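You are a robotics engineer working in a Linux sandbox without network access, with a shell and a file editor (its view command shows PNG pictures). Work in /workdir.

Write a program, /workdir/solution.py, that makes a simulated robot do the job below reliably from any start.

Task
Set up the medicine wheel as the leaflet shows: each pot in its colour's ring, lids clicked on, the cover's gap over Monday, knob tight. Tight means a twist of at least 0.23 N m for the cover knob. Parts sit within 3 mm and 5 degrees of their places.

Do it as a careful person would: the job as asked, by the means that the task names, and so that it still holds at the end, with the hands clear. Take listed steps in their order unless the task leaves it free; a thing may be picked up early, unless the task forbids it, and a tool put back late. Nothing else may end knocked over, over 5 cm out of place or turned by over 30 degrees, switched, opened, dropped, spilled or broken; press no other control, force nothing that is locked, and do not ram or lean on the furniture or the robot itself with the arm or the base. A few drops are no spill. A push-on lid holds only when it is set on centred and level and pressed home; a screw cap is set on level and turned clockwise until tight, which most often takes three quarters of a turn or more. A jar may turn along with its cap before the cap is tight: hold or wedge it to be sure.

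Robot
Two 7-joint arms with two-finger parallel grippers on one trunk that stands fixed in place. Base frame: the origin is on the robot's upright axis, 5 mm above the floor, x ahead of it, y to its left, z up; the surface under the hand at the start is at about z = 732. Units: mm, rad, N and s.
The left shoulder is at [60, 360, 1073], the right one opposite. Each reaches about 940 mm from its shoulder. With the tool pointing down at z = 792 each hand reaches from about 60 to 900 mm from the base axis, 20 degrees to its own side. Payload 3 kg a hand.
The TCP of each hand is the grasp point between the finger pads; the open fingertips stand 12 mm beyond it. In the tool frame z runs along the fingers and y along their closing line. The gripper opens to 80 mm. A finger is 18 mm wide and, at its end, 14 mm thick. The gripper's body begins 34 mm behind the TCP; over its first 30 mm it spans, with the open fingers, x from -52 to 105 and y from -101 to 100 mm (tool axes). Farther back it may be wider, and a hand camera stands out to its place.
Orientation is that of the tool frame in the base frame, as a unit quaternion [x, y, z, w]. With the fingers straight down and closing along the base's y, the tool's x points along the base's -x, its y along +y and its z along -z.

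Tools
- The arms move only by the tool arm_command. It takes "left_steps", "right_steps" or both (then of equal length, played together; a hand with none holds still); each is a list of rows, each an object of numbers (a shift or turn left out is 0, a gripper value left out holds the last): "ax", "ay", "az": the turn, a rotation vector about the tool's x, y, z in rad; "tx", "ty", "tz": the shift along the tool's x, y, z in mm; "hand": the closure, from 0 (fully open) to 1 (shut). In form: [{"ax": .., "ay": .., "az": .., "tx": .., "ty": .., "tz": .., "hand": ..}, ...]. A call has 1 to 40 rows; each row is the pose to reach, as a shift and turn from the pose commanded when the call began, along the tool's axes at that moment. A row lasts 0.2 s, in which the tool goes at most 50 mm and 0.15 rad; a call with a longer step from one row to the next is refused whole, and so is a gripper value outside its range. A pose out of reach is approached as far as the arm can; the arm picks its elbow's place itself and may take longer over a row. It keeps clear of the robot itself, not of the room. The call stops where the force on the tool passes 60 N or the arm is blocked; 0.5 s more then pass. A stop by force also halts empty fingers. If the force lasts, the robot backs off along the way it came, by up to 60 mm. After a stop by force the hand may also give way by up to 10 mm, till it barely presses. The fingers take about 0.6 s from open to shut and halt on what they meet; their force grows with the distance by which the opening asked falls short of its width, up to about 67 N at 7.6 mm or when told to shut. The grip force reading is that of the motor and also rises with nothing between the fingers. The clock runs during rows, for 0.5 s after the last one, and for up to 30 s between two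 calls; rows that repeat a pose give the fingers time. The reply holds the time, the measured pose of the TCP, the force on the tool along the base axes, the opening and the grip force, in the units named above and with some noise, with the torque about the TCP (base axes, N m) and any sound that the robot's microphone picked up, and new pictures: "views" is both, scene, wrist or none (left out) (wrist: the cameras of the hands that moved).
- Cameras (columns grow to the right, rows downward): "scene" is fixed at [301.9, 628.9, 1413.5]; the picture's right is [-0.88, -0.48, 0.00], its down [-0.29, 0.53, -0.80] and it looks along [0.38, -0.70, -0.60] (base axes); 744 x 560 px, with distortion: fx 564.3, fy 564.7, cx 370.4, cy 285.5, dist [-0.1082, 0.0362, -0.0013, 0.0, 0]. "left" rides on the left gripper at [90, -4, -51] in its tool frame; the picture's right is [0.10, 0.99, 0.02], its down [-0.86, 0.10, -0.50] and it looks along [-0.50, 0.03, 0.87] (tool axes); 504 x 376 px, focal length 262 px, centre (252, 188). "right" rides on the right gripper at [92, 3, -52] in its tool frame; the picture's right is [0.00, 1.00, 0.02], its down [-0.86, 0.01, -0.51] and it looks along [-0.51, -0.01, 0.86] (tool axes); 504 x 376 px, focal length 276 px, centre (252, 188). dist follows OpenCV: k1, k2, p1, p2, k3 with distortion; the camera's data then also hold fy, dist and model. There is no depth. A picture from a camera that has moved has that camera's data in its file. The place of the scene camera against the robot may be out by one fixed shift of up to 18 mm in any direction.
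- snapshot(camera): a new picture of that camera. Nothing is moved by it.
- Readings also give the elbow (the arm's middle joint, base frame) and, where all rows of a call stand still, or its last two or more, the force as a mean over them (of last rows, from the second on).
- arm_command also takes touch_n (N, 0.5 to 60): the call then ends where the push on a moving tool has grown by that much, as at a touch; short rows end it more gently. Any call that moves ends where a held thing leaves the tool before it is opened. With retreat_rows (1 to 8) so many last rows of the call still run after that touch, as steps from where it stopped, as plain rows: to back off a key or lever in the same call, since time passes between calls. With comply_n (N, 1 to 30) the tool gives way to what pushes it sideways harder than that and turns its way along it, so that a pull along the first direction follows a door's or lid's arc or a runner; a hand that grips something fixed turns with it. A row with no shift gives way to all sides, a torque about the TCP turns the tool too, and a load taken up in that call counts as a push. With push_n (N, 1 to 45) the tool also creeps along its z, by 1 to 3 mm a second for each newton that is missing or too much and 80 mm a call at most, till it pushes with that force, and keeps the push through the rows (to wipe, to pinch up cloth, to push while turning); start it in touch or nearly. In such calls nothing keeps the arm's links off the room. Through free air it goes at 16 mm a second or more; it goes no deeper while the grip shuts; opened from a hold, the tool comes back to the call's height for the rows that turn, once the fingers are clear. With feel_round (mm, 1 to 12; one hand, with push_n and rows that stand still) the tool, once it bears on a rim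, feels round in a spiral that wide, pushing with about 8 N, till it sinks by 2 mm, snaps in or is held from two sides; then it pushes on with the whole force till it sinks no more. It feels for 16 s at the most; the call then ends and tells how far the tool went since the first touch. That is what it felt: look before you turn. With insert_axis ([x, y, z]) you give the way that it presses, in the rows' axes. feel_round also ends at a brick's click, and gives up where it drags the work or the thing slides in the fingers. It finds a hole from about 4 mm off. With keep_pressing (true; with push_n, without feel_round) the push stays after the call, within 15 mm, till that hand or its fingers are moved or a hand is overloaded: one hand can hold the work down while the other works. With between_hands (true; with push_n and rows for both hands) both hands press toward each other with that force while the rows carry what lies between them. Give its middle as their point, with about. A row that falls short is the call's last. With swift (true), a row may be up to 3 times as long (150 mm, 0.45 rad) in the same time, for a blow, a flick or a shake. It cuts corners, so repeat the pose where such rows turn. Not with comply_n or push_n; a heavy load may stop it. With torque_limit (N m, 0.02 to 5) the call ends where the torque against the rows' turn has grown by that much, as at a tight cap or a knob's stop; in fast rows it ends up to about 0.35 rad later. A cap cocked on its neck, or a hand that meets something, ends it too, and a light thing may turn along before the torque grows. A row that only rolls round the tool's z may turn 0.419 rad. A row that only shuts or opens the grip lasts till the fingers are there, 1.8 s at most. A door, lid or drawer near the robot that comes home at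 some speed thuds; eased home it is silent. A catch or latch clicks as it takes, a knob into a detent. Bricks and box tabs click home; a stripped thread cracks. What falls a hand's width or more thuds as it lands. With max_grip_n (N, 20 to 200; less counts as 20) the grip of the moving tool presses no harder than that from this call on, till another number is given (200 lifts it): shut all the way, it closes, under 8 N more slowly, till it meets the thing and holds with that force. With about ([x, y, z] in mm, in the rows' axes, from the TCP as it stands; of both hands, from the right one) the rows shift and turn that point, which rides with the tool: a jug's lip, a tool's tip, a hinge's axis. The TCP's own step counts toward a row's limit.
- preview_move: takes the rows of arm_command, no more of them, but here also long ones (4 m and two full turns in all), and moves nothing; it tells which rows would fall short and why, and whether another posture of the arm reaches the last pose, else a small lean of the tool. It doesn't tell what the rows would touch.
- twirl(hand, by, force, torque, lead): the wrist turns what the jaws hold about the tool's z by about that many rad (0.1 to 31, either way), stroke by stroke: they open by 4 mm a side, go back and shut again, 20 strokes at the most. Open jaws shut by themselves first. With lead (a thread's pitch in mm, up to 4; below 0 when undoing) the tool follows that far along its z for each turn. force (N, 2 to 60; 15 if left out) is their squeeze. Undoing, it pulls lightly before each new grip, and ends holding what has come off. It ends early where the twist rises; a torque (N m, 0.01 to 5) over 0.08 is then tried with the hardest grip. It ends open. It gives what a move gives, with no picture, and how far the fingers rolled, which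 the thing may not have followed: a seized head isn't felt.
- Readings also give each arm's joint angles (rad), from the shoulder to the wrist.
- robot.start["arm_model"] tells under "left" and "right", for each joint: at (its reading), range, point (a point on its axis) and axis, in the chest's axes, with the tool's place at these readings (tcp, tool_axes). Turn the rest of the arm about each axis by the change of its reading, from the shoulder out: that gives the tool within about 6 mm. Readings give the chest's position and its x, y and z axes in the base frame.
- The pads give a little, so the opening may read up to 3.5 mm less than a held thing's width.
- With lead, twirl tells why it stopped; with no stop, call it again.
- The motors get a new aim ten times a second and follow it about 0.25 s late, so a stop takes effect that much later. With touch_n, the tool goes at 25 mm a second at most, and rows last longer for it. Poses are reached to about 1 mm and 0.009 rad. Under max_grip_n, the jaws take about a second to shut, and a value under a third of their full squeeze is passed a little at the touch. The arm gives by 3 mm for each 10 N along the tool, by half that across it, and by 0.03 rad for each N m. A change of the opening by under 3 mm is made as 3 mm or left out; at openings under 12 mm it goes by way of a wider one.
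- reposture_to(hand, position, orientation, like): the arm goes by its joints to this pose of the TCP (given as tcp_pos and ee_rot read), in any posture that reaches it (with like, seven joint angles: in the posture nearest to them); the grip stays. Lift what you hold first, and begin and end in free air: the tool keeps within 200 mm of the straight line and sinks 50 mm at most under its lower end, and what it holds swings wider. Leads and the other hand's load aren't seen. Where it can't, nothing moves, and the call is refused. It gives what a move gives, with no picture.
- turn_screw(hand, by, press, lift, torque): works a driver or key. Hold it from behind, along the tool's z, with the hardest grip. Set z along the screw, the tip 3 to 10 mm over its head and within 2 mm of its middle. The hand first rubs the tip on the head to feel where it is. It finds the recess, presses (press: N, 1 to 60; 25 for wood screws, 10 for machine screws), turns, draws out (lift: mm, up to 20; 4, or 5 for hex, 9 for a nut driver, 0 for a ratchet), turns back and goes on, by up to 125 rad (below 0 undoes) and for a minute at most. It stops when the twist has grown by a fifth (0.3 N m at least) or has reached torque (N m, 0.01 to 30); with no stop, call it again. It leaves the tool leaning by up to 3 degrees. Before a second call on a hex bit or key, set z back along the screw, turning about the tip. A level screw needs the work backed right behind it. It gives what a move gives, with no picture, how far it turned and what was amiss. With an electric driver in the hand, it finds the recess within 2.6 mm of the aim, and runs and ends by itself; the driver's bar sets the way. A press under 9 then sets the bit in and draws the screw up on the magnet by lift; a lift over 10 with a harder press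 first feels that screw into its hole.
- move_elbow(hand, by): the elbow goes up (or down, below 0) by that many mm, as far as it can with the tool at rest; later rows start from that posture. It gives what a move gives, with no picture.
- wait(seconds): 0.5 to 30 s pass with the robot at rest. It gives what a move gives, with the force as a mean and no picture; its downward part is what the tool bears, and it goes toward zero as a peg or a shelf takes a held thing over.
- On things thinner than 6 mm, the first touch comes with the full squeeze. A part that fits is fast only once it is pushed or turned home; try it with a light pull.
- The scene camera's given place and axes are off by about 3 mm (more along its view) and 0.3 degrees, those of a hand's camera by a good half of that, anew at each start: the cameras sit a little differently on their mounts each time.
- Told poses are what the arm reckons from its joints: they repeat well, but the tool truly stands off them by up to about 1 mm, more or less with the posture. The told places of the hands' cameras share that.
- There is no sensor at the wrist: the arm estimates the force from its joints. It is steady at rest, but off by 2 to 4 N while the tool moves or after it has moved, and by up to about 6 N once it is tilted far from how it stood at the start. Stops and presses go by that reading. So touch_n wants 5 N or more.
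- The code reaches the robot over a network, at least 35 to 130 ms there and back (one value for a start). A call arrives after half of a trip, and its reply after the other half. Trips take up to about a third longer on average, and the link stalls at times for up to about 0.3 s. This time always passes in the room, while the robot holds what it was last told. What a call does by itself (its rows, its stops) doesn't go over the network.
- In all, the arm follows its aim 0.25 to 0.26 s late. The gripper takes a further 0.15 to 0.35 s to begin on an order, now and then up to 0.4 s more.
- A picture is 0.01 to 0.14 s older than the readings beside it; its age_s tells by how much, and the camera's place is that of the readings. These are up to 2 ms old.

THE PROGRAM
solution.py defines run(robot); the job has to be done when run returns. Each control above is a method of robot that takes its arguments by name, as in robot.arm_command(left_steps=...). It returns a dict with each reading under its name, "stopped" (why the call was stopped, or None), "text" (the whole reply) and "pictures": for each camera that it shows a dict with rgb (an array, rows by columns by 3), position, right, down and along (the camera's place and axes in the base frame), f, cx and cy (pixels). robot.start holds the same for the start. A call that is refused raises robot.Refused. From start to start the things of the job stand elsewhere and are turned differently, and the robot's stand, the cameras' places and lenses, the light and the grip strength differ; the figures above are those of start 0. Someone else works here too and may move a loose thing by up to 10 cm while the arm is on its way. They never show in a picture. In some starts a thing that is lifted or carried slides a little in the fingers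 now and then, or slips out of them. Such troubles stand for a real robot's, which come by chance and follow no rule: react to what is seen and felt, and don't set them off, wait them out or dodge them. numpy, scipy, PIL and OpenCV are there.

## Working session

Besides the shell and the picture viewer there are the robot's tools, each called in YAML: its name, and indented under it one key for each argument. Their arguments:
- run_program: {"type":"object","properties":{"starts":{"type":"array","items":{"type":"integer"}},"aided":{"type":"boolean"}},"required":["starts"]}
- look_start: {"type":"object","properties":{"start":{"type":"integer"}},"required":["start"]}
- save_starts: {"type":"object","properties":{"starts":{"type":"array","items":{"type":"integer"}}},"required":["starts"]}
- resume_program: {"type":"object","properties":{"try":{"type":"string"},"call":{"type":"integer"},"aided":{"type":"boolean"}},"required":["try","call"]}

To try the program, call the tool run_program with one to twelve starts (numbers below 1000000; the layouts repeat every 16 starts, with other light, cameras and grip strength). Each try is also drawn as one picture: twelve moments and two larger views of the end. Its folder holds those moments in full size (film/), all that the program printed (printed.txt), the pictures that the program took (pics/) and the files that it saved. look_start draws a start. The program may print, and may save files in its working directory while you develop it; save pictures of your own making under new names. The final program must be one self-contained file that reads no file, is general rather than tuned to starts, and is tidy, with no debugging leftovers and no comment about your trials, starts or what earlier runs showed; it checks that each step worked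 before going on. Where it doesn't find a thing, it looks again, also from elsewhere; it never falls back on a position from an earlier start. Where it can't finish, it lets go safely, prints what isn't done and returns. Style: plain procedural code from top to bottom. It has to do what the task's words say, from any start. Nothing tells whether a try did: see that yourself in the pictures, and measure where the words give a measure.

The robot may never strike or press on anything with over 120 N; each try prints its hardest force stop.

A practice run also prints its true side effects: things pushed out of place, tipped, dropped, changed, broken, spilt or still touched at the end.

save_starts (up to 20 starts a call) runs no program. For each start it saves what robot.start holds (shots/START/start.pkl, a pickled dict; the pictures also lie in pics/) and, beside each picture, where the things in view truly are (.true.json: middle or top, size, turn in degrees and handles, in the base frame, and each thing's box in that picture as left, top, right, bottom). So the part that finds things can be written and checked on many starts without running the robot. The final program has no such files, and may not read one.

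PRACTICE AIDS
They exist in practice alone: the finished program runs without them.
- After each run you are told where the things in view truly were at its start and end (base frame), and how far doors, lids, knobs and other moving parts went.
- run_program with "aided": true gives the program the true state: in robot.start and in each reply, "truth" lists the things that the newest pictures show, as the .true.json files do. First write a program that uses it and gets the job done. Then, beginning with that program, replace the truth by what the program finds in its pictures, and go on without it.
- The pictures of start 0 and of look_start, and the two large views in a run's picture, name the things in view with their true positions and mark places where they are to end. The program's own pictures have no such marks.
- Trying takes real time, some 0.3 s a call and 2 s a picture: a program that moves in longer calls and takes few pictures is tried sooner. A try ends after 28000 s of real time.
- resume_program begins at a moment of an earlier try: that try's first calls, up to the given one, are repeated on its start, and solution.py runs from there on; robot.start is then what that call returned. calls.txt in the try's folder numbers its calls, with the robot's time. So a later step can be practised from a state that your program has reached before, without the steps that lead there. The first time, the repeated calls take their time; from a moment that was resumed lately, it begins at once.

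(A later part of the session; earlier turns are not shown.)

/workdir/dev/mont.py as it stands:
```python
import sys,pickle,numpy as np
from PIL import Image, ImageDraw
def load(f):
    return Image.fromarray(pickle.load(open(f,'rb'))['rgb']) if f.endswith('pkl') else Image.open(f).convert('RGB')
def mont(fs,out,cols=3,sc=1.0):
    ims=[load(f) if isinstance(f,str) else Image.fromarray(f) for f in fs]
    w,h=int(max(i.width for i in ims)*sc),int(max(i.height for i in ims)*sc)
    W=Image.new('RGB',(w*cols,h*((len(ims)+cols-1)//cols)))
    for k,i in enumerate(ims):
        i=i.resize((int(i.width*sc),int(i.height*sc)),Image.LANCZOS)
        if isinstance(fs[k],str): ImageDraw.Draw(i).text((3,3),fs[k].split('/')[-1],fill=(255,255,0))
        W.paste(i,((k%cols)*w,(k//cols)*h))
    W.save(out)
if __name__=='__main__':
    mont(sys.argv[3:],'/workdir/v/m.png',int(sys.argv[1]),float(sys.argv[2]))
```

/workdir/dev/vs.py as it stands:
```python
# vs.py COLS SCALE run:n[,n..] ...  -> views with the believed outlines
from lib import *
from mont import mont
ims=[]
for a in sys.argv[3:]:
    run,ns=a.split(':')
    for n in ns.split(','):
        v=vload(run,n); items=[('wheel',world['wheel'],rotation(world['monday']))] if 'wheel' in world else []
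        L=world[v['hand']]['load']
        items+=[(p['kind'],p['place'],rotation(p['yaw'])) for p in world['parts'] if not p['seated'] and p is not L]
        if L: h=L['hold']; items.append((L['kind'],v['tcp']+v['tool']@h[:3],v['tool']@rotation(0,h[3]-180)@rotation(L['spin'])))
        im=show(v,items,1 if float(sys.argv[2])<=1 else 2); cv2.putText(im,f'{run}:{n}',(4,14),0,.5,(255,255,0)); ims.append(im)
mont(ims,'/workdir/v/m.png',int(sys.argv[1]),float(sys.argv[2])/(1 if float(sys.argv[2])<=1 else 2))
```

run_program:
  starts: [64,75,78,79,53,54,55,56,60]
  aided: true

```text
start 64: the program ran to its end; ended at 811 s after 555 calls; force stops 0; side effects: none; picture: runs/013_start64/film.png
truly, at the start (base frame, mm): medicine wheel base middle [717.0, -70.0, 776.0], turned -164.0 degrees; red pot middle [549.0, 131.0, 749.0], turned 94.0 degrees; orange pot middle [857.0, 265.0, 749.0], turned 15.0 degrees; yellow pot middle [757.0, 128.0, 749.0], turned 23.0 degrees; green pot middle [609.0, 289.0, 749.0], turned -124.0 degrees; blue pot middle [643.0, 160.0, 749.0], turned -118.0 degrees; purple pot middle [729.0, 192.0, 749.0], turned -25.0 degrees; pink pot middle [472.0, -113.0, 749.0], turned -123.0 degrees; centre sleeve middle [583.0, -23.0, 752.0], turned 19.0 degrees; slotted cover middle [737.0, -322.0, 741.0], turned 80.0 degrees; pot lid middle [553.0, -333.0, 738.0], turned 5.0 degrees; pot lid middle [857.0, -504.0, 738.0], turned 59.0 degrees; pot lid middle [624.0, -557.0, 738.0], turned -146.0 degrees; pot lid middle [559.0, -418.0, 738.0], turned -94.0 degrees; pot lid middle [580.0, -275.0, 738.0], turned 29.0 degrees; pot lid middle [819.0, 145.0, 738.0], turned 47.0 degrees
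truly, at the end (base frame, mm): medicine wheel base middle [719.0, -68.0, 776.0], turned -167.0 degrees; blue pot middle [704.0, -131.0, 762.0], turned -129.0 degrees; purple pot middle [660.0, -96.0, 762.0], turned -33.0 degrees; pink pot middle [659.0, -39.0, 762.0], turned -128.0 degrees; slotted cover middle [720.0, -72.0, 794.0], turned -167.0 degrees; pot lid middle [704.0, -131.0, 777.0], turned 75.0 degrees; pot lid middle [704.0, -4.0, 777.0], turned -147.0 degrees; pot lid middle [660.0, -96.0, 777.0], turned 160.0 degrees; pot lid middle [760.0, -119.0, 777.0], turned 41.0 degrees; cover knob middle [719.0, -68.0, 818.0], turned 17.0 degrees; book middle [312.0, -601.0, 831.0], turned 99.0 degrees; laundry detergent middle [524.0, 478.0, 881.0], turned 84.0 degrees

start 75: the program crashed; ended at 425 s after 324 calls; force stops 0; side effects: week mon lid is still touched; picture: runs/013_start75/film.png
truly, at the start (base frame, mm): medicine wheel base middle [687.0, 72.0, 764.0], turned -15.0 degrees; red pot middle [760.0, 511.0, 735.0], turned -61.0 degrees; orange pot middle [479.0, 211.0, 735.0], turned 15.0 degrees; yellow pot middle [563.0, 333.0, 735.0], turned 150.0 degrees; green pot middle [848.0, 451.0, 735.0], turned 75.0 degrees; blue pot middle [685.0, 505.0, 735.0], turned -92.0 degrees; purple pot middle [419.0, 432.0, 735.0], turned -96.0 degrees; pink pot middle [861.0, 234.0, 735.0], turned 176.0 degrees; centre sleeve middle [808.0, 324.0, 739.0], turned -94.0 degrees; slotted cover middle [896.0, -198.0, 727.0], turned 82.0 degrees; thick washer middle [528.0, -78.0, 722.0], turned -94.0 degrees; pot lid middle [484.0, -376.0, 724.0], turned -28.0 degrees; pot lid middle [748.0, -419.0, 724.0], turned 147.0 degrees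; pot lid middle [511.0, -161.0, 724.0], turned -153.0 degrees; pot lid middle [738.0, -289.0, 724.0], turned 41.0 degrees; pot lid middle [714.0, -207.0, 724.0], turned 109.0 degrees
truly, at the end (base frame, mm): medicine wheel base middle [686.0, 73.0, 764.0], turned -15.0 degrees; red pot middle [669.0, 6.0, 749.0], turned -61.0 degrees; orange pot middle [622.0, 45.0, 749.0], turned 15.0 degrees; yellow pot middle [624.0, 105.0, 749.0], turned 149.0 degrees; green pot middle [673.0, 141.0, 749.0], turned 74.0 degrees; blue pot middle [731.0, 127.0, 749.0], turned -94.0 degrees; purple pot middle [755.0, 72.0, 749.0], turned -97.0 degrees; pink pot middle [728.0, 18.0, 749.0], turned -173.0 degrees; centre sleeve middle [808.0, 324.0, 739.0], turned -94.0 degrees; slotted cover middle [896.0, -198.0, 727.0], turned 82.0 degrees; pot lid middle [698.0, 61.0, 829.0], turned -24.0 degrees; pot lid middle [755.0, 72.0, 764.0], turned -153.0 degrees; pot lid middle [738.0, -289.0, 724.0], turned 41.0 degrees; pot lid middle [714.0, -207.0, 724.0], turned 109.0 degrees; pot lid middle [728.0, 18.0, 764.0], turned 27.0 degrees; pot lid middle [624.0, 105.0, 764.0], turned 9.0 degrees
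Not finished: row 1 steps farther than a row can; nothing moved
Traceback (most recent call last):
  File "solution.py", line 1304, in run
    _run(_Spy(robot))
    ~~~~^^^^^^^^^^^^^
  File "solution.py", line 1270, in run
    park(hand)
    ~~~~^^^^^^
  File "solution.py", line 780, in park
    travel(hand, rest)
    ~~~~~~^^^^^^^^^^^^
  File "solution.py", line 774, in travel
    return not move(hand, first, last, goal)
               ~~~~^^^^^^^^^^^^^^^^^^^^^^^^^
  File "solution.py", line 734, in move
    return move_hands({hand: waypoints}, **options)
  File "solution.py", line 720, in move_hands
    stopped = command(**{f'{hand}_steps': rows(hand, leg[1:]) for hand, leg in legs.items()}, **options)
  File "solution.py", line 682, in command
    reply = world['reply'] = world['robot'].arm_command(**arguments)
                             ~~~~~~~~~~~~~~~~~~~~~~~~~~^^^^^^^^^^^^^
  File "solution.py", line 1289, in arm_command
    r = s.r.arm_command(**k); _N[0] += 1
Refused: row 1 steps farther than a row can; nothing moved

start 78: the program ran to its end; ended at 907 s after 606 calls; force stops 0; side effects: none; picture: runs/013_start78/film.png
truly, at the start (base frame, mm): medicine wheel base middle [673.0, 58.0, 657.0], turned 68.0 degrees; red pot middle [540.0, 369.0, 632.0], turned -80.0 degrees; orange pot middle [408.0, 381.0, 632.0], turned 73.0 degrees; yellow pot middle [707.0, 325.0, 632.0], turned -132.0 degrees; green pot middle [666.0, 426.0, 632.0], turned -141.0 degrees; blue pot middle [356.0, 69.0, 632.0], turned -10.0 degrees; purple pot middle [363.0, 263.0, 632.0], turned -63.0 degrees; pink pot middle [460.0, 45.0, 632.0], turned 172.0 degrees; centre sleeve middle [520.0, 228.0, 635.0], turned 81.0 degrees; slotted cover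 middle [823.0, -225.0, 624.0], turned 99.0 degrees; thick washer middle [438.0, -280.0, 620.0], turned -6.0 degrees; pot lid middle [522.0, 102.0, 622.0], turned -34.0 degrees; pot lid middle [455.0, -18.0, 622.0], turned -163.0 degrees; pot lid middle [586.0, 417.0, 622.0], turned -107.0 degrees; pot lid middle [696.0, -441.0, 622.0], turned 107.0 degrees; pot lid middle [494.0, -120.0, 622.0], turned -121.0 degrees
truly, at the end (base frame, mm): medicine wheel base middle [675.0, 58.0, 657.0], turned 74.0 degrees; red pot middle [736.0, 41.0, 644.0], turned -81.0 degrees; orange pot middle [700.0, 0.0, 644.0], turned 82.0 degrees; yellow pot middle [644.0, 3.0, 644.0], turned 161.0 degrees; green pot middle [612.0, 48.0, 644.0], turned -115.0 degrees; blue pot middle [628.0, 100.0, 644.0], turned -7.0 degrees; purple pot middle [679.0, 122.0, 644.0], turned -55.0 degrees; pink pot middle [727.0, 95.0, 644.0], turned 175.0 degrees; slotted cover middle [672.0, 59.0, 673.0], turned 75.0 degrees; pot lid middle [644.0, 3.0, 658.0], turned -10.0 degrees; pot lid middle [727.0, 95.0, 658.0], turned -161.0 degrees; pot lid middle [700.0, 0.0, 658.0], turned -99.0 degrees; pot lid middle [628.0, 100.0, 658.0], turned -101.0 degrees; pot lid middle [736.0, 41.0, 658.0], turned -117.0 degrees; pot lid middle [679.0, 122.0, 658.0], turned -85.0 degrees; pot lid middle [612.0, 48.0, 658.0], turned -163.0 degrees

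start 79: the program ran to its end; ended at 795 s after 531 calls; force stops 0; side effects: none; picture: runs/013_start79/film.png
truly, at the start (base frame, mm): medicine wheel base middle [702.0, -127.0, 839.0], turned 96.0 degrees; red pot middle [689.0, 57.0, 810.0], turned -145.0 degrees; orange pot middle [714.0, 202.0, 810.0], turned -156.0 degrees; yellow pot middle [486.0, -53.0, 810.0], turned -142.0 degrees; green pot middle [455.0, 133.0, 810.0], turned -172.0 degrees; blue pot middle [820.0, 239.0, 810.0], turned 102.0 degrees; purple pot middle [822.0, 113.0, 810.0], turned 84.0 degrees; pink pot middle [627.0, 294.0, 810.0], turned -154.0 degrees; slotted cover middle [814.0, -479.0, 801.0], turned -141.0 degrees; thick washer middle [755.0, 33.0, 796.0], turned 76.0 degrees; pot lid middle [444.0, -531.0, 798.0], turned -107.0 degrees; pot lid middle [588.0, -457.0, 798.0], turned 167.0 degrees; pot lid middle [632.0, -393.0, 798.0], turned 145.0 degrees; pot lid middle [603.0, -295.0, 798.0], turned 6.0 degrees; pot lid middle [496.0, -285.0, 798.0], turned 0.0 degrees; pot lid middle [531.0, -587.0, 798.0], turned 10.0 degrees
truly, at the end (base frame, mm): medicine wheel base middle [703.0, -126.0, 839.0], turned 96.0 degrees; red pot middle [768.0, -119.0, 824.0], turned -141.0 degrees; orange pot middle [750.0, -172.0, 824.0], turned -138.0 degrees; yellow pot middle [696.0, -191.0, 824.0], turned -176.0 degrees; green pot middle [648.0, -161.0, 824.0], turned -173.0 degrees; blue pot middle [641.0, -105.0, 824.0], turned 86.0 degrees; purple pot middle [681.0, -65.0, 824.0], turned 82.0 degrees; pink pot middle [738.0, -71.0, 824.0], turned -158.0 degrees; slotted cover middle [699.0, -127.0, 857.0], turned 97.0 degrees; thick washer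 middle [703.0, -126.0, 870.0], turned 88.0 degrees; pot lid middle [681.0, -65.0, 840.0], turned -109.0 degrees; pot lid middle [641.0, -105.0, 840.0], turned 167.0 degrees; pot lid middle [648.0, -161.0, 840.0], turned 107.0 degrees; pot lid middle [696.0, -191.0, 840.0], turned 4.0 degrees; pot lid middle [768.0, -119.0, 840.0], turned 176.0 degrees; cover knob middle [703.0, -126.0, 883.0], turned 163.0 degrees

start 53: the program ran to its end; ended at 816 s after 563 calls; force stops 0; side effects: none; picture: runs/013_start53/film.png
truly, at the start (base frame, mm): medicine wheel base middle [752.0, 50.0, 785.0], turned -93.0 degrees; red pot middle [859.0, 431.0, 757.0], turned -129.0 degrees; orange pot middle [890.0, 333.0, 757.0], turned 148.0 degrees; yellow pot middle [538.0, 135.0, 757.0], turned 58.0 degrees; green pot middle [901.0, 234.0, 757.0], turned -120.0 degrees; blue pot middle [635.0, 334.0, 757.0], turned 38.0 degrees; purple pot middle [744.0, 198.0, 757.0], turned 21.0 degrees; pink pot middle [782.0, 335.0, 757.0], turned -4.0 degrees; centre sleeve middle [581.0, 80.0, 760.0], turned -108.0 degrees; slotted cover middle [875.0, -257.0, 749.0], turned -107.0 degrees; thick washer middle [685.0, -424.0, 744.0], turned 86.0 degrees; pot lid middle [434.0, -284.0, 746.0], turned -63.0 degrees; pot lid middle [500.0, -220.0, 746.0], turned 71.0 degrees; pot lid middle [819.0, 231.0, 746.0], turned 77.0 degrees; pot lid middle [540.0, -315.0, 746.0], turned -33.0 degrees; pot lid middle [535.0, 17.0, 746.0], turned -95.0 degrees
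truly, at the end (base frame, mm): medicine wheel base middle [752.0, 49.0, 785.0], turned -98.0 degrees; red pot middle [691.0, 58.0, 770.0], turned -141.0 degrees; orange pot middle [720.0, 103.0, 770.0], turned 157.0 degrees; yellow pot middle [774.0, 108.0, 770.0], turned 42.0 degrees; purple pot middle [759.0, -13.0, 770.0], turned 12.0 degrees; pink pot middle [707.0, 6.0, 770.0], turned -8.0 degrees; centre sleeve middle [753.0, 49.0, 774.0], turned -108.0 degrees; slotted cover middle [756.0, 49.0, 803.0], turned -98.0 degrees; pot lid middle [691.0, 58.0, 786.0], turned 98.0 degrees; pot lid middle [707.0, 6.0, 786.0], turned -36.0 degrees; pot lid middle [720.0, 103.0, 787.0], turned -98.0 degrees; pot lid middle [759.0, -13.0, 786.0], turned -135.0 degrees; cover knob middle [752.0, 49.0, 828.0], turned 78.0 degrees

start 54: the program ran to its end; ended at 262 s after 183 calls; force stops 0; side effects: none; picture: runs/013_start54/film.png
truly, at the start (base frame, mm): medicine wheel base middle [656.0, 16.0, 800.0], turned -80.0 degrees; red pot middle [766.0, 322.0, 773.0], turned -17.0 degrees; orange pot middle [715.0, 204.0, 773.0], turned -164.0 degrees; yellow pot middle [632.0, 246.0, 773.0], turned -46.0 degrees; green pot middle [796.0, 260.0, 773.0], turned 38.0 degrees; blue pot middle [692.0, 386.0, 773.0], turned -88.0 degrees; purple pot middle [444.0, 26.0, 773.0], turned 153.0 degrees; pink pot middle [465.0, 78.0, 773.0], turned 49.0 degrees; centre sleeve middle [480.0, 204.0, 776.0], turned 30.0 degrees; slotted cover middle [866.0, -233.0, 765.0], turned -80.0 degrees; thick washer middle [624.0, -141.0, 760.0], turned -89.0 degrees; pot lid middle [613.0, -279.0, 762.0], turned -2.0 degrees; pot lid middle [469.0,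 -116.0, 762.0], turned 28.0 degrees; pot lid middle [716.0, -149.0, 762.0], turned -96.0 degrees; pot lid middle [460.0, -273.0, 762.0], turned -8.0 degrees; pot lid middle [796.0, -59.0, 762.0], turned 87.0 degrees
truly, at the end (base frame, mm): medicine wheel base middle [656.0, 16.0, 800.0], turned -80.0 degrees; red pot middle [766.0, 322.0, 773.0], turned -17.0 degrees; orange pot middle [715.0, 204.0, 773.0], turned -164.0 degrees; yellow pot middle [632.0, 246.0, 773.0], turned -46.0 degrees; green pot middle [796.0, 260.0, 773.0], turned 38.0 degrees; blue pot middle [831.0, 121.0, 772.0], turned 3.0 degrees; purple pot middle [678.0, -36.0, 786.0], turned 151.0 degrees; pink pot middle [628.0, -33.0, 786.0], turned 31.0 degrees; centre sleeve middle [480.0, 204.0, 776.0], turned 30.0 degrees; slotted cover middle [866.0, -233.0, 765.0], turned -80.0 degrees; thick washer middle [624.0, -141.0, 760.0], turned -89.0 degrees; pot lid middle [613.0, -279.0, 762.0], turned -2.0 degrees; pot lid middle [469.0, -116.0, 762.0], turned 28.0 degrees; pot lid middle [716.0, -149.0, 762.0], turned -96.0 degrees; pot lid middle [460.0, -273.0, 762.0], turned -8.0 degrees; pot lid middle [796.0, -59.0, 762.0], turned 87.0 degrees
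Not finished: not found standing on the table: blue pot

start 55: the program ran to its end; ended at 828 s after 592 calls; force stops 0; side effects: none; picture: runs/013_start55/film.png
truly, at the start (base frame, mm): medicine wheel base middle [601.0, -139.0, 697.0], turned 57.0 degrees; red pot middle [541.0, 118.0, 671.0], turned -100.0 degrees; orange pot middle [806.0, -47.0, 671.0], turned -72.0 degrees; yellow pot middle [547.0, 35.0, 671.0], turned -17.0 degrees; green pot middle [809.0, -114.0, 671.0], turned -95.0 degrees; blue pot middle [729.0, 265.0, 671.0], turned -90.0 degrees; purple pot middle [769.0, 184.0, 671.0], turned 117.0 degrees; pink pot middle [720.0, 88.0, 671.0], turned -92.0 degrees; centre sleeve middle [560.0, 229.0, 674.0], turned 115.0 degrees; slotted cover middle [885.0, -416.0, 663.0], turned -105.0 degrees; thick washer middle [569.0, -484.0, 659.0], turned 130.0 degrees; pot lid middle [489.0, -303.0, 661.0], turned 88.0 degrees; pot lid middle [418.0, -501.0, 661.0], turned 39.0 degrees; pot lid middle [480.0, -428.0, 661.0], turned -22.0 degrees; pot lid middle [807.0, 127.0, 661.0], turned 174.0 degrees; pot lid middle [620.0, -523.0, 661.0], turned -115.0 degrees
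truly, at the end (base frame, mm): medicine wheel base middle [603.0, -138.0, 697.0], turned 61.0 degrees; red pot middle [653.0, -165.0, 684.0], turned -95.0 degrees; orange pot middle [613.0, -195.0, 684.0], turned -53.0 degrees; yellow pot middle [565.0, -181.0, 684.0], turned -13.0 degrees; green pot middle [545.0, -135.0, 684.0], turned -21.0 degrees; blue pot middle [569.0, -91.0, 684.0], turned -85.0 degrees; purple pot middle [618.0, -82.0, 684.0], turned 121.0 degrees; pink pot middle [656.0, -115.0, 684.0], turned -88.0 degrees; centre sleeve middle [603.0, -138.0, 687.0], turned 118.0 degrees; slotted cover middle [600.0, -136.0, 713.0], turned 60.0 degrees; thick washer middle [603.0, -138.0, 725.0], turned 136.0 degrees; pot lid middle [545.0, -135.0, 698.0], turned 96.0 degrees; pot lid middle [656.0, -115.0, 698.0], turned -1.0 degrees; pot lid middle [569.0, -91.0, 698.0], turned -15.0 degrees; pot lid middle [653.0, -165.0, 698.0], turned 109.0 degrees; pot lid middle [613.0, -195.0, 698.0], turned -112.0 degrees

start 56: the program crashed; ended at 299 s after 223 calls; force stops 0; side effects: none; picture: runs/013_start56/film.png
truly, at the start (base frame, mm): medicine wheel base middle [602.0, 35.0, 853.0], turned 35.0 degrees; red pot middle [809.0, 234.0, 823.0], turned -60.0 degrees; orange pot middle [543.0, 400.0, 823.0], turned 95.0 degrees; yellow pot middle [411.0, 440.0, 823.0], turned 66.0 degrees; green pot middle [901.0, 453.0, 823.0], turned 1.0 degrees; blue pot middle [698.0, 259.0, 823.0], turned -38.0 degrees; purple pot middle [621.0, 311.0, 823.0], turned -108.0 degrees; pink pot middle [613.0, 393.0, 823.0], turned 153.0 degrees; centre sleeve middle [494.0, 278.0, 826.0], turned -154.0 degrees; slotted cover middle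 [900.0, -221.0, 814.0], turned 174.0 degrees; thick washer middle [766.0, -224.0, 808.0], turned 12.0 degrees; pot lid middle [760.0, -122.0, 810.0], turned 113.0 degrees; pot lid middle [671.0, -427.0, 810.0], turned -121.0 degrees; pot lid middle [501.0, -264.0, 810.0], turned -49.0 degrees; pot lid middle [471.0, -350.0, 810.0], turned 135.0 degrees; pot lid middle [803.0, 64.0, 810.0], turned 12.0 degrees
truly, at the end (base frame, mm): medicine wheel base middle [602.0, 35.0, 853.0], turned 35.0 degrees; red pot middle [638.0, -14.0, 837.0], turned -66.0 degrees; orange pot middle [586.0, -23.0, 837.0], turned 96.0 degrees; green pot middle [925.0, 542.0, 823.0], turned 2.0 degrees; slotted cover middle [900.0, -221.0, 814.0], turned 174.0 degrees; thick washer middle [766.0, -224.0, 808.0], turned 12.0 degrees; pot lid middle [760.0, -122.0, 810.0], turned 113.0 degrees; pot lid middle [671.0, -427.0, 810.0], turned -121.0 degrees; pot lid middle [501.0, -264.0, 810.0], turned -49.0 degrees; pot lid middle [471.0, -350.0, 810.0], turned 135.0 degrees; pot lid middle [803.0, 64.0, 810.0], turned 12.0 degrees; pot lid middle [675.0, -171.0, 810.0], turned 34.0 degrees; pot lid middle [768.0, 376.0, 810.0], turned -94.0 degrees; cover knob middle [712.0, -336.0, 814.0], turned -123.0 degrees; book middle [650.0, 609.0, 911.0], turned -71.0 degrees; medicine wheel leaflet middle [988.0, 146.0, 942.0], turned -84.0 degrees
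Not finished: row 1 steps farther than a row can; nothing moved
Traceback (most recent call last):
  File "solution.py", line 1304, in run
    _run(_Spy(robot))
    ~~~~^^^^^^^^^^^^^
  File "solution.py", line 1270, in run
    park(hand)
    ~~~~^^^^^^
  File "solution.py", line 780, in park
    travel(hand, rest)
    ~~~~~~^^^^^^^^^^^^
  File "solution.py", line 774, in travel
    return not move(hand, first, last, goal)
               ~~~~^^^^^^^^^^^^^^^^^^^^^^^^^
  File "solution.py", line 734, in move
    return move_hands({hand: waypoints}, **options)
  File "solution.py", line 720, in move_hands
    stopped = command(**{f'{hand}_steps': rows(hand, leg[1:]) for hand, leg in legs.items()}, **options)
  File "solution.py", line 682, in command
    reply = world['reply'] = world['robot'].arm_command(**arguments)
                             ~~~~~~~~~~~~~~~~~~~~~~~~~~^^^^^^^^^^^^^
  File "solution.py", line 1289, in arm_command
    r = s.r.arm_command(**k); _N[0] += 1
Refused: row 1 steps farther than a row can; nothing moved

start 60: the program ran to its end; ended at 959 s after 665 calls; force stops 0; side effects: none; picture: runs/013_start60/film.png
truly, at the start (base frame, mm): medicine wheel base middle [623.0, 113.0, 727.0], turned -92.0 degrees; red pot middle [636.0, 418.0, 697.0], turned 112.0 degrees; orange pot middle [456.0, 96.0, 697.0], turned 4.0 degrees; yellow pot middle [725.0, 396.0, 697.0], turned -40.0 degrees; green pot middle [518.0, 224.0, 697.0], turned 112.0 degrees; blue pot middle [764.0, 149.0, 697.0], turned 30.0 degrees; purple pot middle [383.0, 285.0, 697.0], turned -90.0 degrees; pink pot middle [788.0, 509.0, 697.0], turned -55.0 degrees; centre sleeve middle [545.0, 337.0, 701.0], turned 46.0 degrees; slotted cover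 middle [812.0, -177.0, 688.0], turned 88.0 degrees; thick washer middle [824.0, -60.0, 683.0], turned -127.0 degrees; pot lid middle [679.0, 273.0, 685.0], turned 97.0 degrees; pot lid middle [705.0, -368.0, 685.0], turned 83.0 degrees; pot lid middle [689.0, -177.0, 685.0], turned 134.0 degrees; pot lid middle [638.0, -58.0, 685.0], turned 8.0 degrees; pot lid middle [526.0, -133.0, 685.0], turned -26.0 degrees
truly, at the end (base frame, mm): medicine wheel base middle [623.0, 114.0, 727.0], turned -89.0 degrees; red pot middle [559.0, 112.0, 711.0], turned 108.0 degrees; purple pot middle [639.0, 50.0, 711.0], turned -86.0 degrees; pink pot middle [584.0, 62.0, 711.0], turned -19.0 degrees; centre sleeve middle [624.0, 114.0, 715.0], turned 51.0 degrees; slotted cover middle [628.0, 114.0, 745.0], turned -84.0 degrees; pot lid middle [584.0, 62.0, 727.0], turned 78.0 degrees; pot lid middle [639.0, 50.0, 727.0], turned 178.0 degrees; pot lid middle [559.0, 112.0, 727.0], turned -149.0 degrees; cover knob middle [623.0, 114.0, 771.0], turned -64.0 degrees; book middle [521.0, -387.0, 780.0], turned -26.0 degrees
```

```bash
cd /workdir/runs; for s in 75 56 54; do echo "== $s"; tail -n 14 013_start$s/log.txt | cut -c1-220; tail -n 4 013_start$s/replies.txt | cut -c1-420; done; grep -c FELT 013_*/log.txt; grep -E "LOST|STOP|SOUND|NOT SIT" 013_*/log.txt | cut -c1-200
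```

```text
== 75
[387s c296 v116] wheel [686.09  73.91 718.52] 255.51 0.84
[387s c296 v116] slide lid -0.25 0.86 0.86
[389s c298 v117] wheel [686.07  73.69 718.44] 255.49 0.74
[392s c300 v117] insert lid -0.19 [-0.7  0.4  1. ]
[395s c303 v118] wheel [686.73  73.79 718.74] 255.64 0.84
[395s c303 v118] sits lid [-0.67  0.22  0.  ] 0.94 112.3
[401s c307 v118] press yellow 0.0 [ 2.11 -0.79 -2.1 ] 14.97 [-0.8  0.6 -0.7] [-6.5  3.6 26.3] heard: snap 0.0
[404s c309 v118] PLAN lid blue right [ 483.18 -376.84  734.51   55.99   16.  ] [731.49 127.   776.4   59.64  16.  ] 8.83 False
[412s c312 v119] part lid [ 483.56 -376.48  718.4 ] -0.01 1.0
[413s c314 v120] part lid [ 484.21 -375.84  718.4 ] -0.01 0.88
[419s c319 v121] hold lid [ 4.18 -0.   15.56 16.  ]  0.09 -0.95
[424s c322 v122] wheel [685.86  73.71 718.31] 255.32 0.85
[424s c322 v122] slide lid 0.5 0.71 0.71
[424s c322 v122] END cpu 52.78
317 417.6 right 1 {} [483.5, -375.6, 734.5] F [-0.1, 1.3, 0.3] T [-0.15, 0.09, -0.03] gap 52.6 q [2.457, -0.583, -2.677, 2.627, -0.168, -0.101, -1.107] []
318 419.0 right 1 {'max_grip_n': 30} [483.4, -375.6, 734.6] F [-0.1, 1.4, 0.4] T [-0.15, 0.09, -0.04] gap 43.3 q [2.457, -0.583, -2.676, 2.627, -0.168, -0.101, -1.107] []
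320 420.8 right 5 {} [483.7, -376.2, 838.8] F [-0.4, 1.1, -2.1] T [-0.02, 0.03, -0.16] gap 43.3 q [1.866, -0.309, -2.049, 2.724, -0.084, 0.169, -1.112] []
321 424.5 right 16 {} [697.8, 61.1, 839.4] F [0.8, 1.5, -1.4] T [-0.21, 0.06, 0.02] gap 43.3 q [2.859, -1.656, -1.614, 1.382, -1.669, 1.234, 0.075] ['right hand out of reach, approached as far as the arm can: row 14 (row 14: joint 1 at its end (1 is at the shoulder); short by 34.0 mm and 0.0 rad)']
== 56
[279s c206 v92] wheel [601.75  35.22 803.88] 305.13 0.8
[279s c206 v92] slide red 0.5 0.89 0.89
[281s c208 v93] wheel [601.71  35.32 804.01] 305.09 0.69
[285s c210 v93] insert red 0.15 [ 0.2 -1.5 -0.9]
[288s c213 v94] wheel [602.22  34.77 803.95] 305.32 0.84
[288s c213 v94] sits red [0.62 0.05 0.  ] 0.57 48.29
[288s c213 v94] PLAN green pot green left [900.19 453.27 837.75 -24.    24.  ] [549.83  63.77 851.34  45.32  24.  ] 6.59 False
[292s c215 v95] part green [900.64 453.08 804.1 ] 0.0 1.0
[293s c217 v96] part green [900.64 453.08 804.1 ] 0.0 0.0
[293s c217 v96] PLAN green pot green left [916.87 514.01 837.15  12.    24.  ] [549.83  63.77 851.34  45.32  24.  ] 8.13 False
[297s c219 v97] part green [916.   512.52 804.1 ] -0.0 0.07
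[297s c219 v97] PLAN green pot green left [ 924.43  540.91  837.46 -156.    -32.  ] [ 549.83   63.77  851.65 -130.68  -32.  ] 10.19 False
[299s c221 v98] part green [925.02 541.04 804.1 ] -0.0 1.0
[299s c221 v98] END cpu 52.11
214 292.4 left 15 {} [900.1, 451.9, 929.9] F [0.8, -0.2, -0.2] T [0.1, -0.01, -0.01] gap 41.1 q [-0.497, 1.084, 0.637, 1.021, -0.408, 0.812, -0.447] []
216 293.4 left 2 {} [900.5, 452.8, 869.7] F [0.6, -1.3, 1.6] T [0.43, 0.06, 0.12] gap 41.1 q [-0.492, 1.189, 0.639, 0.997, -0.461, 0.744, -0.445] []
218 296.8 left 8 {} [916.6, 514.9, 930.1] F [1.0, 0.6, 1.5] T [0.03, 0.03, 0.15] gap 41.1 q [-0.361, 1.126, 0.382, 0.838, -0.45, 0.817, 0.194] []
220 298.8 left 26 {} [914.5, 516.7, 930.2] F [1.6, -0.8, 0.1] T [0.16, 0.07, 0.0] gap 41.1 q [-0.325, 1.286, 0.45, 0.508, -0.387, 1.061, -0.161] ['left hand out of reach, approached as far as the arm can: row 4 (row 4: the arm is stretched; short by 3.0 mm and 0.122 rad)']
== 54
[186s c133 v68] slide pink 1.5 0.74 0.74
[188s c135 v69] wheel [656.15  16.12 756.57] 189.79 0.88
[192s c137 v69] insert pink 0.39 [0.7 0.9 0.7]
[194s c140 v70] wheel [656.03  16.26 756.79] 189.82 0.85
[194s c140 v70] sits pink [0.32 0.17 0.  ] 0.38 151.83
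[194s c140 v70] PLAN blue pot blue left [691.1  386.37 785.06  -0.     0.  ] [710.66   0.71 797.68   1.82   0.  ] 1.76 False
[205s c143 v71] part blue [691.55 385.96 756.3 ] -0.0 0.93
[206s c145 v72] part blue [691.21 385.64 756.3 ] -0.0 1.0
[210s c149 v73] hold blue [ 0.33  0.   28.8   0.  ]  0.0 -0.29
[212s c151 v73] STOP stopped in row 11 (left hand): the held thing left the tool; the commanded pose is now the measured one
[215s c151 v73] LOST blue
[218s c154 v74] part blue [709.23   2.03 756.3 ] -0.0 0.31
[220s c156 v75] part blue [709.64   2.04 756.3 ] -0.0 0.4
[262s c183 v91] END cpu 59.12
176 242.2 left 6 {} [340.2, 261.5, 1187.9] F [0.0, 0.4, -0.5] T [-0.01, -0.1, -0.14] gap 80.0 q [-0.382, -0.75, 0.468, 2.325, 0.302, 1.792, -0.04] []
179 244.3 left 6 {} [350.1, 30.3, 1189.1] F [1.1, -0.7, 0.3] T [0.09, -0.02, -0.13] gap 80.0 q [-0.401, -0.492, 0.934, 1.993, 0.506, 1.719, 0.429] []
182 259.6 left 13 {} [330.0, 480.3, 1187.2] F [1.2, -0.2, -0.7] T [-0.02, 0.2, -0.09] gap 80.0 q [-0.499, -0.845, 0.056, 2.498, 0.042, 1.492, -0.464] []
183 262.0 right 5 {} [329.6, -479.7, 1188.8] F [0.8, 0.1, -1.0] T [0.05, 0.01, -0.13] gap 36.3 q [0.386, -1.019, -0.503, 2.471, -0.424, 1.625, 0.084] []
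013_start53/log.txt:0
013_start54/log.txt:0
013_start55/log.txt:4
013_start56/log.txt:0
013_start60/log.txt:3
013_start64/log.txt:3
013_start75/log.txt:1
013_start78/log.txt:10
013_start79/log.txt:2
013_start53/log.txt:[616s c455 v158] STOP stopped in row 4 (right hand): the held thing left the tool; the commanded pose is now the measured one
013_start53/log.txt:[618s c455 v158] LOST washer
013_start53/log.txt:[788s c544 v172] STOP stopped in row 11 (left hand): the torque grew by the amount asked; the commanded pose is now the measured one
013_start53/log.txt:[796s c550 v172] STOP stopped in row 4 (left hand): the torque grew by the amount asked; the commanded pose is now the measured one
013_start54/log.txt:[212s c151 v73] STOP stopped in row 11 (left hand): the held thing left the tool; the commanded pose is now the measured one
013_start54/log.txt:[215s c151 v73] LOST blue
013_start55/log.txt:[801s c573 v171] STOP stopped in row 3 (right hand): the torque grew by the amount asked; the commanded pose is now the measured one
013_start55/log.txt:[807s c579 v171] STOP stopped in row 2 (right hand): the torque grew by the amount asked; the commanded pose is now the measured one
013_start60/log.txt:[925s c646 v212] STOP stopped in row 32 (left hand): the torque grew by the amount asked; the commanded pose is now the measured one
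013_start60/log.txt:[940s c652 v212] STOP stopped in row 3 (left hand): the torque grew by the amount asked; the commanded pose is now the measured one
013_start64/log.txt:[775s c536 v171] STOP stopped in row 27 (right hand): the torque grew by the amount asked; the commanded pose is now the measured one
013_start64/log.txt:[789s c542 v171] STOP stopped in row 3 (right hand): the torque grew by the amount asked; the commanded pose is now the measured one
013_start78/log.txt:[876s c587 v168] STOP stopped in row 3 (right hand): the torque grew by the amount asked; the commanded pose is now the measured one
013_start78/log.txt:[884s c593 v168] STOP stopped in row 2 (right hand): the torque grew by the amount asked; the commanded pose is now the measured one
013_start79/log.txt:[764s c512 v171] STOP stopped in row 9 (right hand): the torque grew by the amount asked; the commanded pose is now the measured one
013_start79/log.txt:[773s c518 v171] STOP stopped in row 5 (right hand): the torque grew by the amount asked; the commanded pose is now the measured one
```

```bash
cd /workdir/runs && sed -n '/PLAN cover/,$p' 013_start60/log.txt | grep -v pressed | cut -c1-170; awk '$1>=305' 013_start75/replies.txt | sed -E 's/ F .*gap/ gap/' | cut -c1-200
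```

```text
[546s c400 v151] PLAN cover None right [ 816.08 -176.87  697.25  -66.22    0.  ] [622.01 112.64 753.89 113.73   0.  ] 4.07 False
[554s c403 v152] part cover [ 816.11 -177.43  679.4 ] 357.13 0.83
[555s c405 v153] part cover [ 815.95 -176.85  679.4 ] 356.72 0.88
[559s c409 v154] hold cover [-0.15 -0.   17.8   0.  ]  0.0 -2.57
[567s c412 v155] slide cover -0.25 0.69 0.69
[573s c415 v155] insert cover 0.46 [-1.1 -3.  -1.1]
[576s c418 v156] wheel [622.8  112.93 679.51] 178.38 0.66
[576s c418 v156] sits cover [-0.52  0.03  0.  ] 0.84 3.32
[578s c421 v158] wheel [622.46 114.67 679.44] 179.97 0.72
[578s c421 v158] sits cover [-0.33 -0.25  0.  ] 0.82 3.12
[579s c423 v159] wheel [622.74 112.86 679.5 ] 178.24 0.79
[589s c432 v161] wheel [622.6  114.17 679.44] 179.1 0.75
[589s c432 v161] sits cover [ 0.04 -0.14  0.  ] 0.74 4.26
[591s c434 v162] wheel [623.23 112.72 679.54] 178.15 0.66
[601s c443 v164] wheel [622.56 113.85 679.42] 178.96 0.68
[601s c443 v164] sits cover [0.25 0.11 0.  ] 0.84 3.95
[603s c445 v165] wheel [623.24 112.93 679.48] 177.97 0.66
[613s c454 v167] wheel [622.95 113.89 679.44] 178.92 0.72
[613s c454 v167] sits cover [ 0.01 -0.22  0.  ] 0.83 3.2
[615s c456 v168] wheel [623.2  112.74 679.47] 178.16 0.74
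[625s c465 v170] wheel [622.64 113.89 679.44] 179.53 0.67
[625s c465 v170] sits cover [-0.  -0.3  0. ] 0.84 2.79
[627s c467 v171] wheel [622.83 112.8  679.5 ] 177.9 0.62
[637s c476 v173] wheel [622.77 113.77 679.45] 179.28 0.74
[637s c476 v173] sits cover [-0.22 -0.35  0.  ] 0.84 4.02
[639s c478 v174] wheel [623.27 112.78 679.51] 178.15 0.71
[649s c487 v176] wheel [622.78 113.71 679.44] 178.83 0.79
[649s c487 v176] sits cover [-0.17 -0.46  0.  ] 0.86 3.41
[651s c489 v177] wheel [623.42 112.39 679.53] 177.72 0.65
[662s c498 v179] wheel [622.71 113.88 679.43] 179.21 0.72
[662s c498 v179] sits cover [0.77 0.3  0.  ] 0.49 -0.16
[662s c498 v179] PLAN washer None right [822.9  -59.23 695.37  56.    24.  ] [622.71 113.88 769.93  55.21  24.  ] 10.14 False
[665s c500 v180] part washer [824.08 -59.77 679.4 ] 0.0 0.91
[666s c502 v181] part washer [823.92 -60.11 679.4 ] 0.0 0.95
[672s c507 v182] hold washer [ 6.36 -0.   14.59 24.  ]  0.19 -0.48
[676s c510 v183] wheel [622.86 115.75 679.46] 181.07 0.5
[676s c510 v183] wheel [490.07 110.74 679.4 ] 214.0 nan
[678s c512 v184] wheel [623.35 112.86 679.52] 178.64 0.84
[678s c512 v184] slide washer 0.25 0.9 0.9
[681s c514 v185] wheel [622.63 112.14 679.46] 177.72 0.34
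[681s c514 v185] wheel [496.35 114.86 679.4 ] 202.0 nan
[682s c516 v186] wheel [622.54 112.09 679.43] 177.71 0.37
[682s c516 v186] wheel [496.35 108.86 679.4 ] 204.0 nan
[684s c518 v187] wheel [623.55 112.77 679.51] 178.76 0.84
[684s c518 v187] slide washer 0.25 0.9 0.9
[687s c520 v188] wheel [622.77 112.43 679.42] 177.95 0.33
[687s c520 v188] wheel [493.94 112.46 679.4 ] 216.0 nan
[688s c522 v189] wheel [622.55 112.42 679.41] 177.92 0.37
[688s c522 v189] wheel [496.56 108.78 679.4 ] 210.0 nan
[691s c524 v190] wheel [623.52 112.88 679.54] 178.13 0.86
[691s c524 v190] slide washer 0.0 0.87 0.87
[693s c526 v191] wheel [622.54 112.4  679.42] 178.07 0.37
[693s c526 v191] wheel [496.52 114.88 679.4 ] 206.0 nan
[694s c528 v192] wheel [622.74 112.11 679.45] 177.83 0.36
[694s c528 v192] wheel [496.52 108.88 679.4 ] 194.0 nan
[697s c530 v193] wheel [623.04 112.88 679.53] 178.57 0.83
[697s c530 v193] slide washer 0.5 0.9 0.9
[700s c532 v194] wheel [622.72 112.63 679.43] 177.95 0.34
[700s c532 v194] wheel [496.04 114.88 679.4 ] 212.0 nan
[701s c534 v195] wheel [622.63 112.36 679.44] 177.87 0.35
[701s c534 v195] wheel [496.72 112.05 679.4 ] 202.0 nan
[703s c536 v196] wheel [623.39 113.12 679.53] 178.66 0.84
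[703s c536 v196] slide washer 0.0 0.88 0.88
[706s c538 v197] wheel [622.96 112.29 679.44] 178.07 0.37
[706s c538 v197] wheel [496.39 115.12 679.4 ] 216.0 nan
[718s c545 v199] wheel [622.85 112.75 679.55] 178.44 0.85
[718s c545 v199] PLAN washer None right [ 780.   -105.    692.75   39.78    0.  ] [622.85 112.75 767.43  38.44   0.  ] 0.86 False
[721s c547 v200] part washer [ 782.02 -103.09  679.4 ] -0.22 0.77
[722s c549 v201] part washer [ 781.99 -103.5   679.4 ] -0.23 0.93
[728s c554 v202] hold washer [-0.08  0.   12.9   0.  ]  0.3 -0.18
[732s c557 v203] wheel [623.19 112.68 679.39] 178.24 0.55
[732s c557 v203] slide washer -0.25 0.91 0.91
[733s c559 v204] wheel [623.02 112.77 679.34] 178.52 0.63
[737s c561 v204] insert washer 7.33 [ 1.  -2.6 -2.8]
[739s c562 v204] circled -2.7 [ 1.1  0.4 -2.8]
[742s c564 v204] FELT washer 1.3 0.83
[744s c567 v205] wheel [623.08 112.74 679.46] 178.31 0.56
[744s c567 v205] sits washer [0.95 0.39 0.  ] 0.73 179.92
[744s c567 v205] PLAN knob None left [ 574.39 -210.55  693.59  -52.      0.  ] [623.08 112.74 784.17 -49.69   0.  ] 1.77 False
[754s c570 v206] part knob [ 574.15 -210.45  679.4 ] -0.0 1.0
[755s c572 v207] part knob [ 573.83 -210.15  679.4 ] -0.0 0.85
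[762s c577 v208] hold knob [ 0.27  0.   14.3   0.  ]  -0.1 -0.56
[768s c580 v209] wheel [622.57 112.88 679.38] 178.36 0.61
[768s c580 v209] slide knob -1.0 0.66 0.66
[769s c582 v210] wheel [622.57 112.74 679.36] 178.26 0.67
[771s c584 v210] insert knob 1.52 [0.2 0.4 0. ]
[780s c586 v210] stroke 272.0 [623.8 112.4 782.7] [-0.19 -0.16 -0.05] [-1.8  2.7 12.1] None
[784s c590 v211] wheel [623.31 112.87 679.38] 177.78 0.74
[784s c590 v211] sits knob [-0.36  0.68  0.  ] 0.79 -66.21
[792s c592 v212] wheel [623.17 113.51 679.66] 178.79 0.79
[807s c598 v212] stroke 272.0 [622.6 113.1 782.8] [-0.06 -0.02 -0.03] [-9.6  4.4 17.7] None
[822s c604 v212] stroke 272.0 [622.8 113.  781.2] [0.06 0.11 0.02] [-7.1  2.4 15.9] None
[838s c610 v212] stroke 272.0 [622.9 113.1 780.5] [-0.13 -0.01 -0.1 ] [-7.2  3.8 16.4] None
[854s c616 v212] stroke 272.0 [622.8 113.3 778.9] [-0.03  0.02 -0.16] [-5.4  1.7 17.4] None
[870s c622 v212] stroke 272.0 [623.  112.9 778.8] [-0.34 -0.02 -0.08] [-5.8  6.9 16.9] None
[885s c628 v212] stroke 272.0 [623.3 112.7 777.4] [-0.16 -0.06 -0.01] [-7.4  2.8 16. ] None
[901s c634 v212] stroke 272.0 [623.  113.1 776.3] [ 0.18  0.15 -0.2 ] [-4.4  3.  17.2] None
[918s c640 v212] stroke 272.0 [623.  113.  775.6] [ 0.03 -0.01  0.03] [-6.4  4.2 18.2] None
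[925s c646 v212] STOP stopped in row 32 (left hand): the torque grew by the amount asked; the commanded pose is now the measured one
[932s c646 v212] stroke 228.52 [623.2 112.8 774.9] [ 0.48  0.04 -0.31] [ 2.4 -1.4  1.6] stopped in row 32 (left hand): the torque grew by the amount asked; the commanded 
[940s c652 v212] STOP stopped in row 3 (left hand): the torque grew by the amount asked; the commanded pose is now the measured one
[942s c652 v212] stroke 11.33 [624.  114.5 776. ] [-0.07 -0.35 -0.27] [3.1 0.8 1.5] stopped in row 3 (left hand): the torque grew by the amount asked; the commanded pose 
[950s c659 v212] knob height 0.1
[955s c664 v215] wheel [623.41 113.66 679.75] 181.51 0.78
[955s c664 v215] sits cover [-0.06  0.05  0.  ] 0.82 4.65
[959s c665 v215] END cpu 84.88
305 399.4 left 7 {'touch_n': 7} [625.5, 105.5, 783.7] gap 0.0 q [0.323, 0.661, 0.099, 1.923, -0.117, 0.562, 0.923] ["stopped in row 5 (left hand): the force on the tool changed by as much as was asked
306 400.4 left 2 {} [626.6, 104.8, 782.8] gap 0.0 q [0.323, 0.667, 0.099, 1.92, -0.119, 0.557, 0.923] []
307 401.4 left 2 {} [627.0, 104.8, 781.6] gap 0.0 q [0.323, 0.67, 0.098, 1.918, -0.119, 0.553, 0.922] ['heard: snap']
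308 402.5 left 3 {} [625.2, 105.8, 787.1] gap 0.0 q [0.323, 0.653, 0.099, 1.929, -0.115, 0.565, 0.922] []
309 403.5 left 2 {} [624.9, 106.1, 858.1] gap 0.0 q [0.311, 0.506, 0.115, 1.953, -0.091, 0.688, 0.904] []
310 408.6 left 16 {} [330.8, 481.1, 1144.2] gap 0.0 q [-0.08, -0.887, -0.255, 2.609, -0.197, 1.405, -0.213] []
311 412.0 right 11 {} [482.7, -375.6, 838.1] gap 52.6 q [1.894, -0.295, -2.063, 2.73, -0.028, 0.159, -1.154] []
313 413.2 right 3 {} [483.0, -375.6, 758.4] gap 52.6 q [2.375, -0.511, -2.592, 2.658, -0.166, -0.047, -1.098] []
315 414.1 right 1 {} [484.1, -375.9, 750.1] gap 52.6 q [2.409, -0.536, -2.625, 2.646, -0.166, -0.066, -1.1] []
316 416.8 right 14 {'touch_n': 7} [483.4, -375.8, 732.6] gap 52.4 q [2.464, -0.588, -2.683, 2.623, -0.168, -0.105, -1.107] ["stopped in row 11 (right hand): the force on the tool changed by as much as
317 417.6 right 1 {} [483.5, -375.6, 734.5] gap 52.6 q [2.457, -0.583, -2.677, 2.627, -0.168, -0.101, -1.107] []
318 419.0 right 1 {'max_grip_n': 30} [483.4, -375.6, 734.6] gap 43.3 q [2.457, -0.583, -2.676, 2.627, -0.168, -0.101, -1.107] []
320 420.8 right 5 {} [483.7, -376.2, 838.8] gap 43.3 q [1.866, -0.309, -2.049, 2.724, -0.084, 0.169, -1.112] []
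321 424.5 right 16 {} [697.8, 61.1, 839.4] gap 43.3 q [2.859, -1.656, -1.614, 1.382, -1.669, 1.234, 0.075] ['right hand out of reach, approached as far as the arm can: row 14 (row 14: joint 1 at its e
```

```bash
cd /workdir/dev && cat z1.py | head -30; python3 vs.py 3 1 54:74,75,80 60:213,214,215 2>&1 | tail -1; ls ../runs/013_start60/v*.pkl | wc -l
```

```text
# z1.py run:n,.. zoom on the held part with the believed hold
from lib import *
from mont import mont
ims=[]
for a in sys.argv[2:]:
    run,ns=a.split(':')
    for n in ns.split(','):
        v=vload(run,n); L=world[v['hand']]['load']
        if L: kind,(pl,R)=L['kind'],held_pose(v,L)
        else:
            p=min((p for p in world['parts'] if not p['seated']),key=lambda p:apart(p['place'],v['tcp'])); kind=p['kind']
            pl,y=fit_part([v],kind,np.append(p['place'][:2],world['table']),p['yaw'],(9,6,3,2,1.5)); R=rotation(y)
        v['free'][:]=1
        im=show(v,[(kind,pl,R)],3); c=(project(v,pl+R@UP*size('hub' if kind=='cover' else kind)[1]/2)*3).astype(int)
        im=np.pad(im,((250,250),(250,250),(0,0)))[c[1]+250-190:c[1]+250+190,c[0]+250-190:c[0]+250+190].copy()
        cv2.putText(im,f'{run}:{n}',(4,14),0,.5,(255,255,0)); ims.append(im)
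mont(ims,'/workdir/v/m.png',int(sys.argv[1]),1)
215
```

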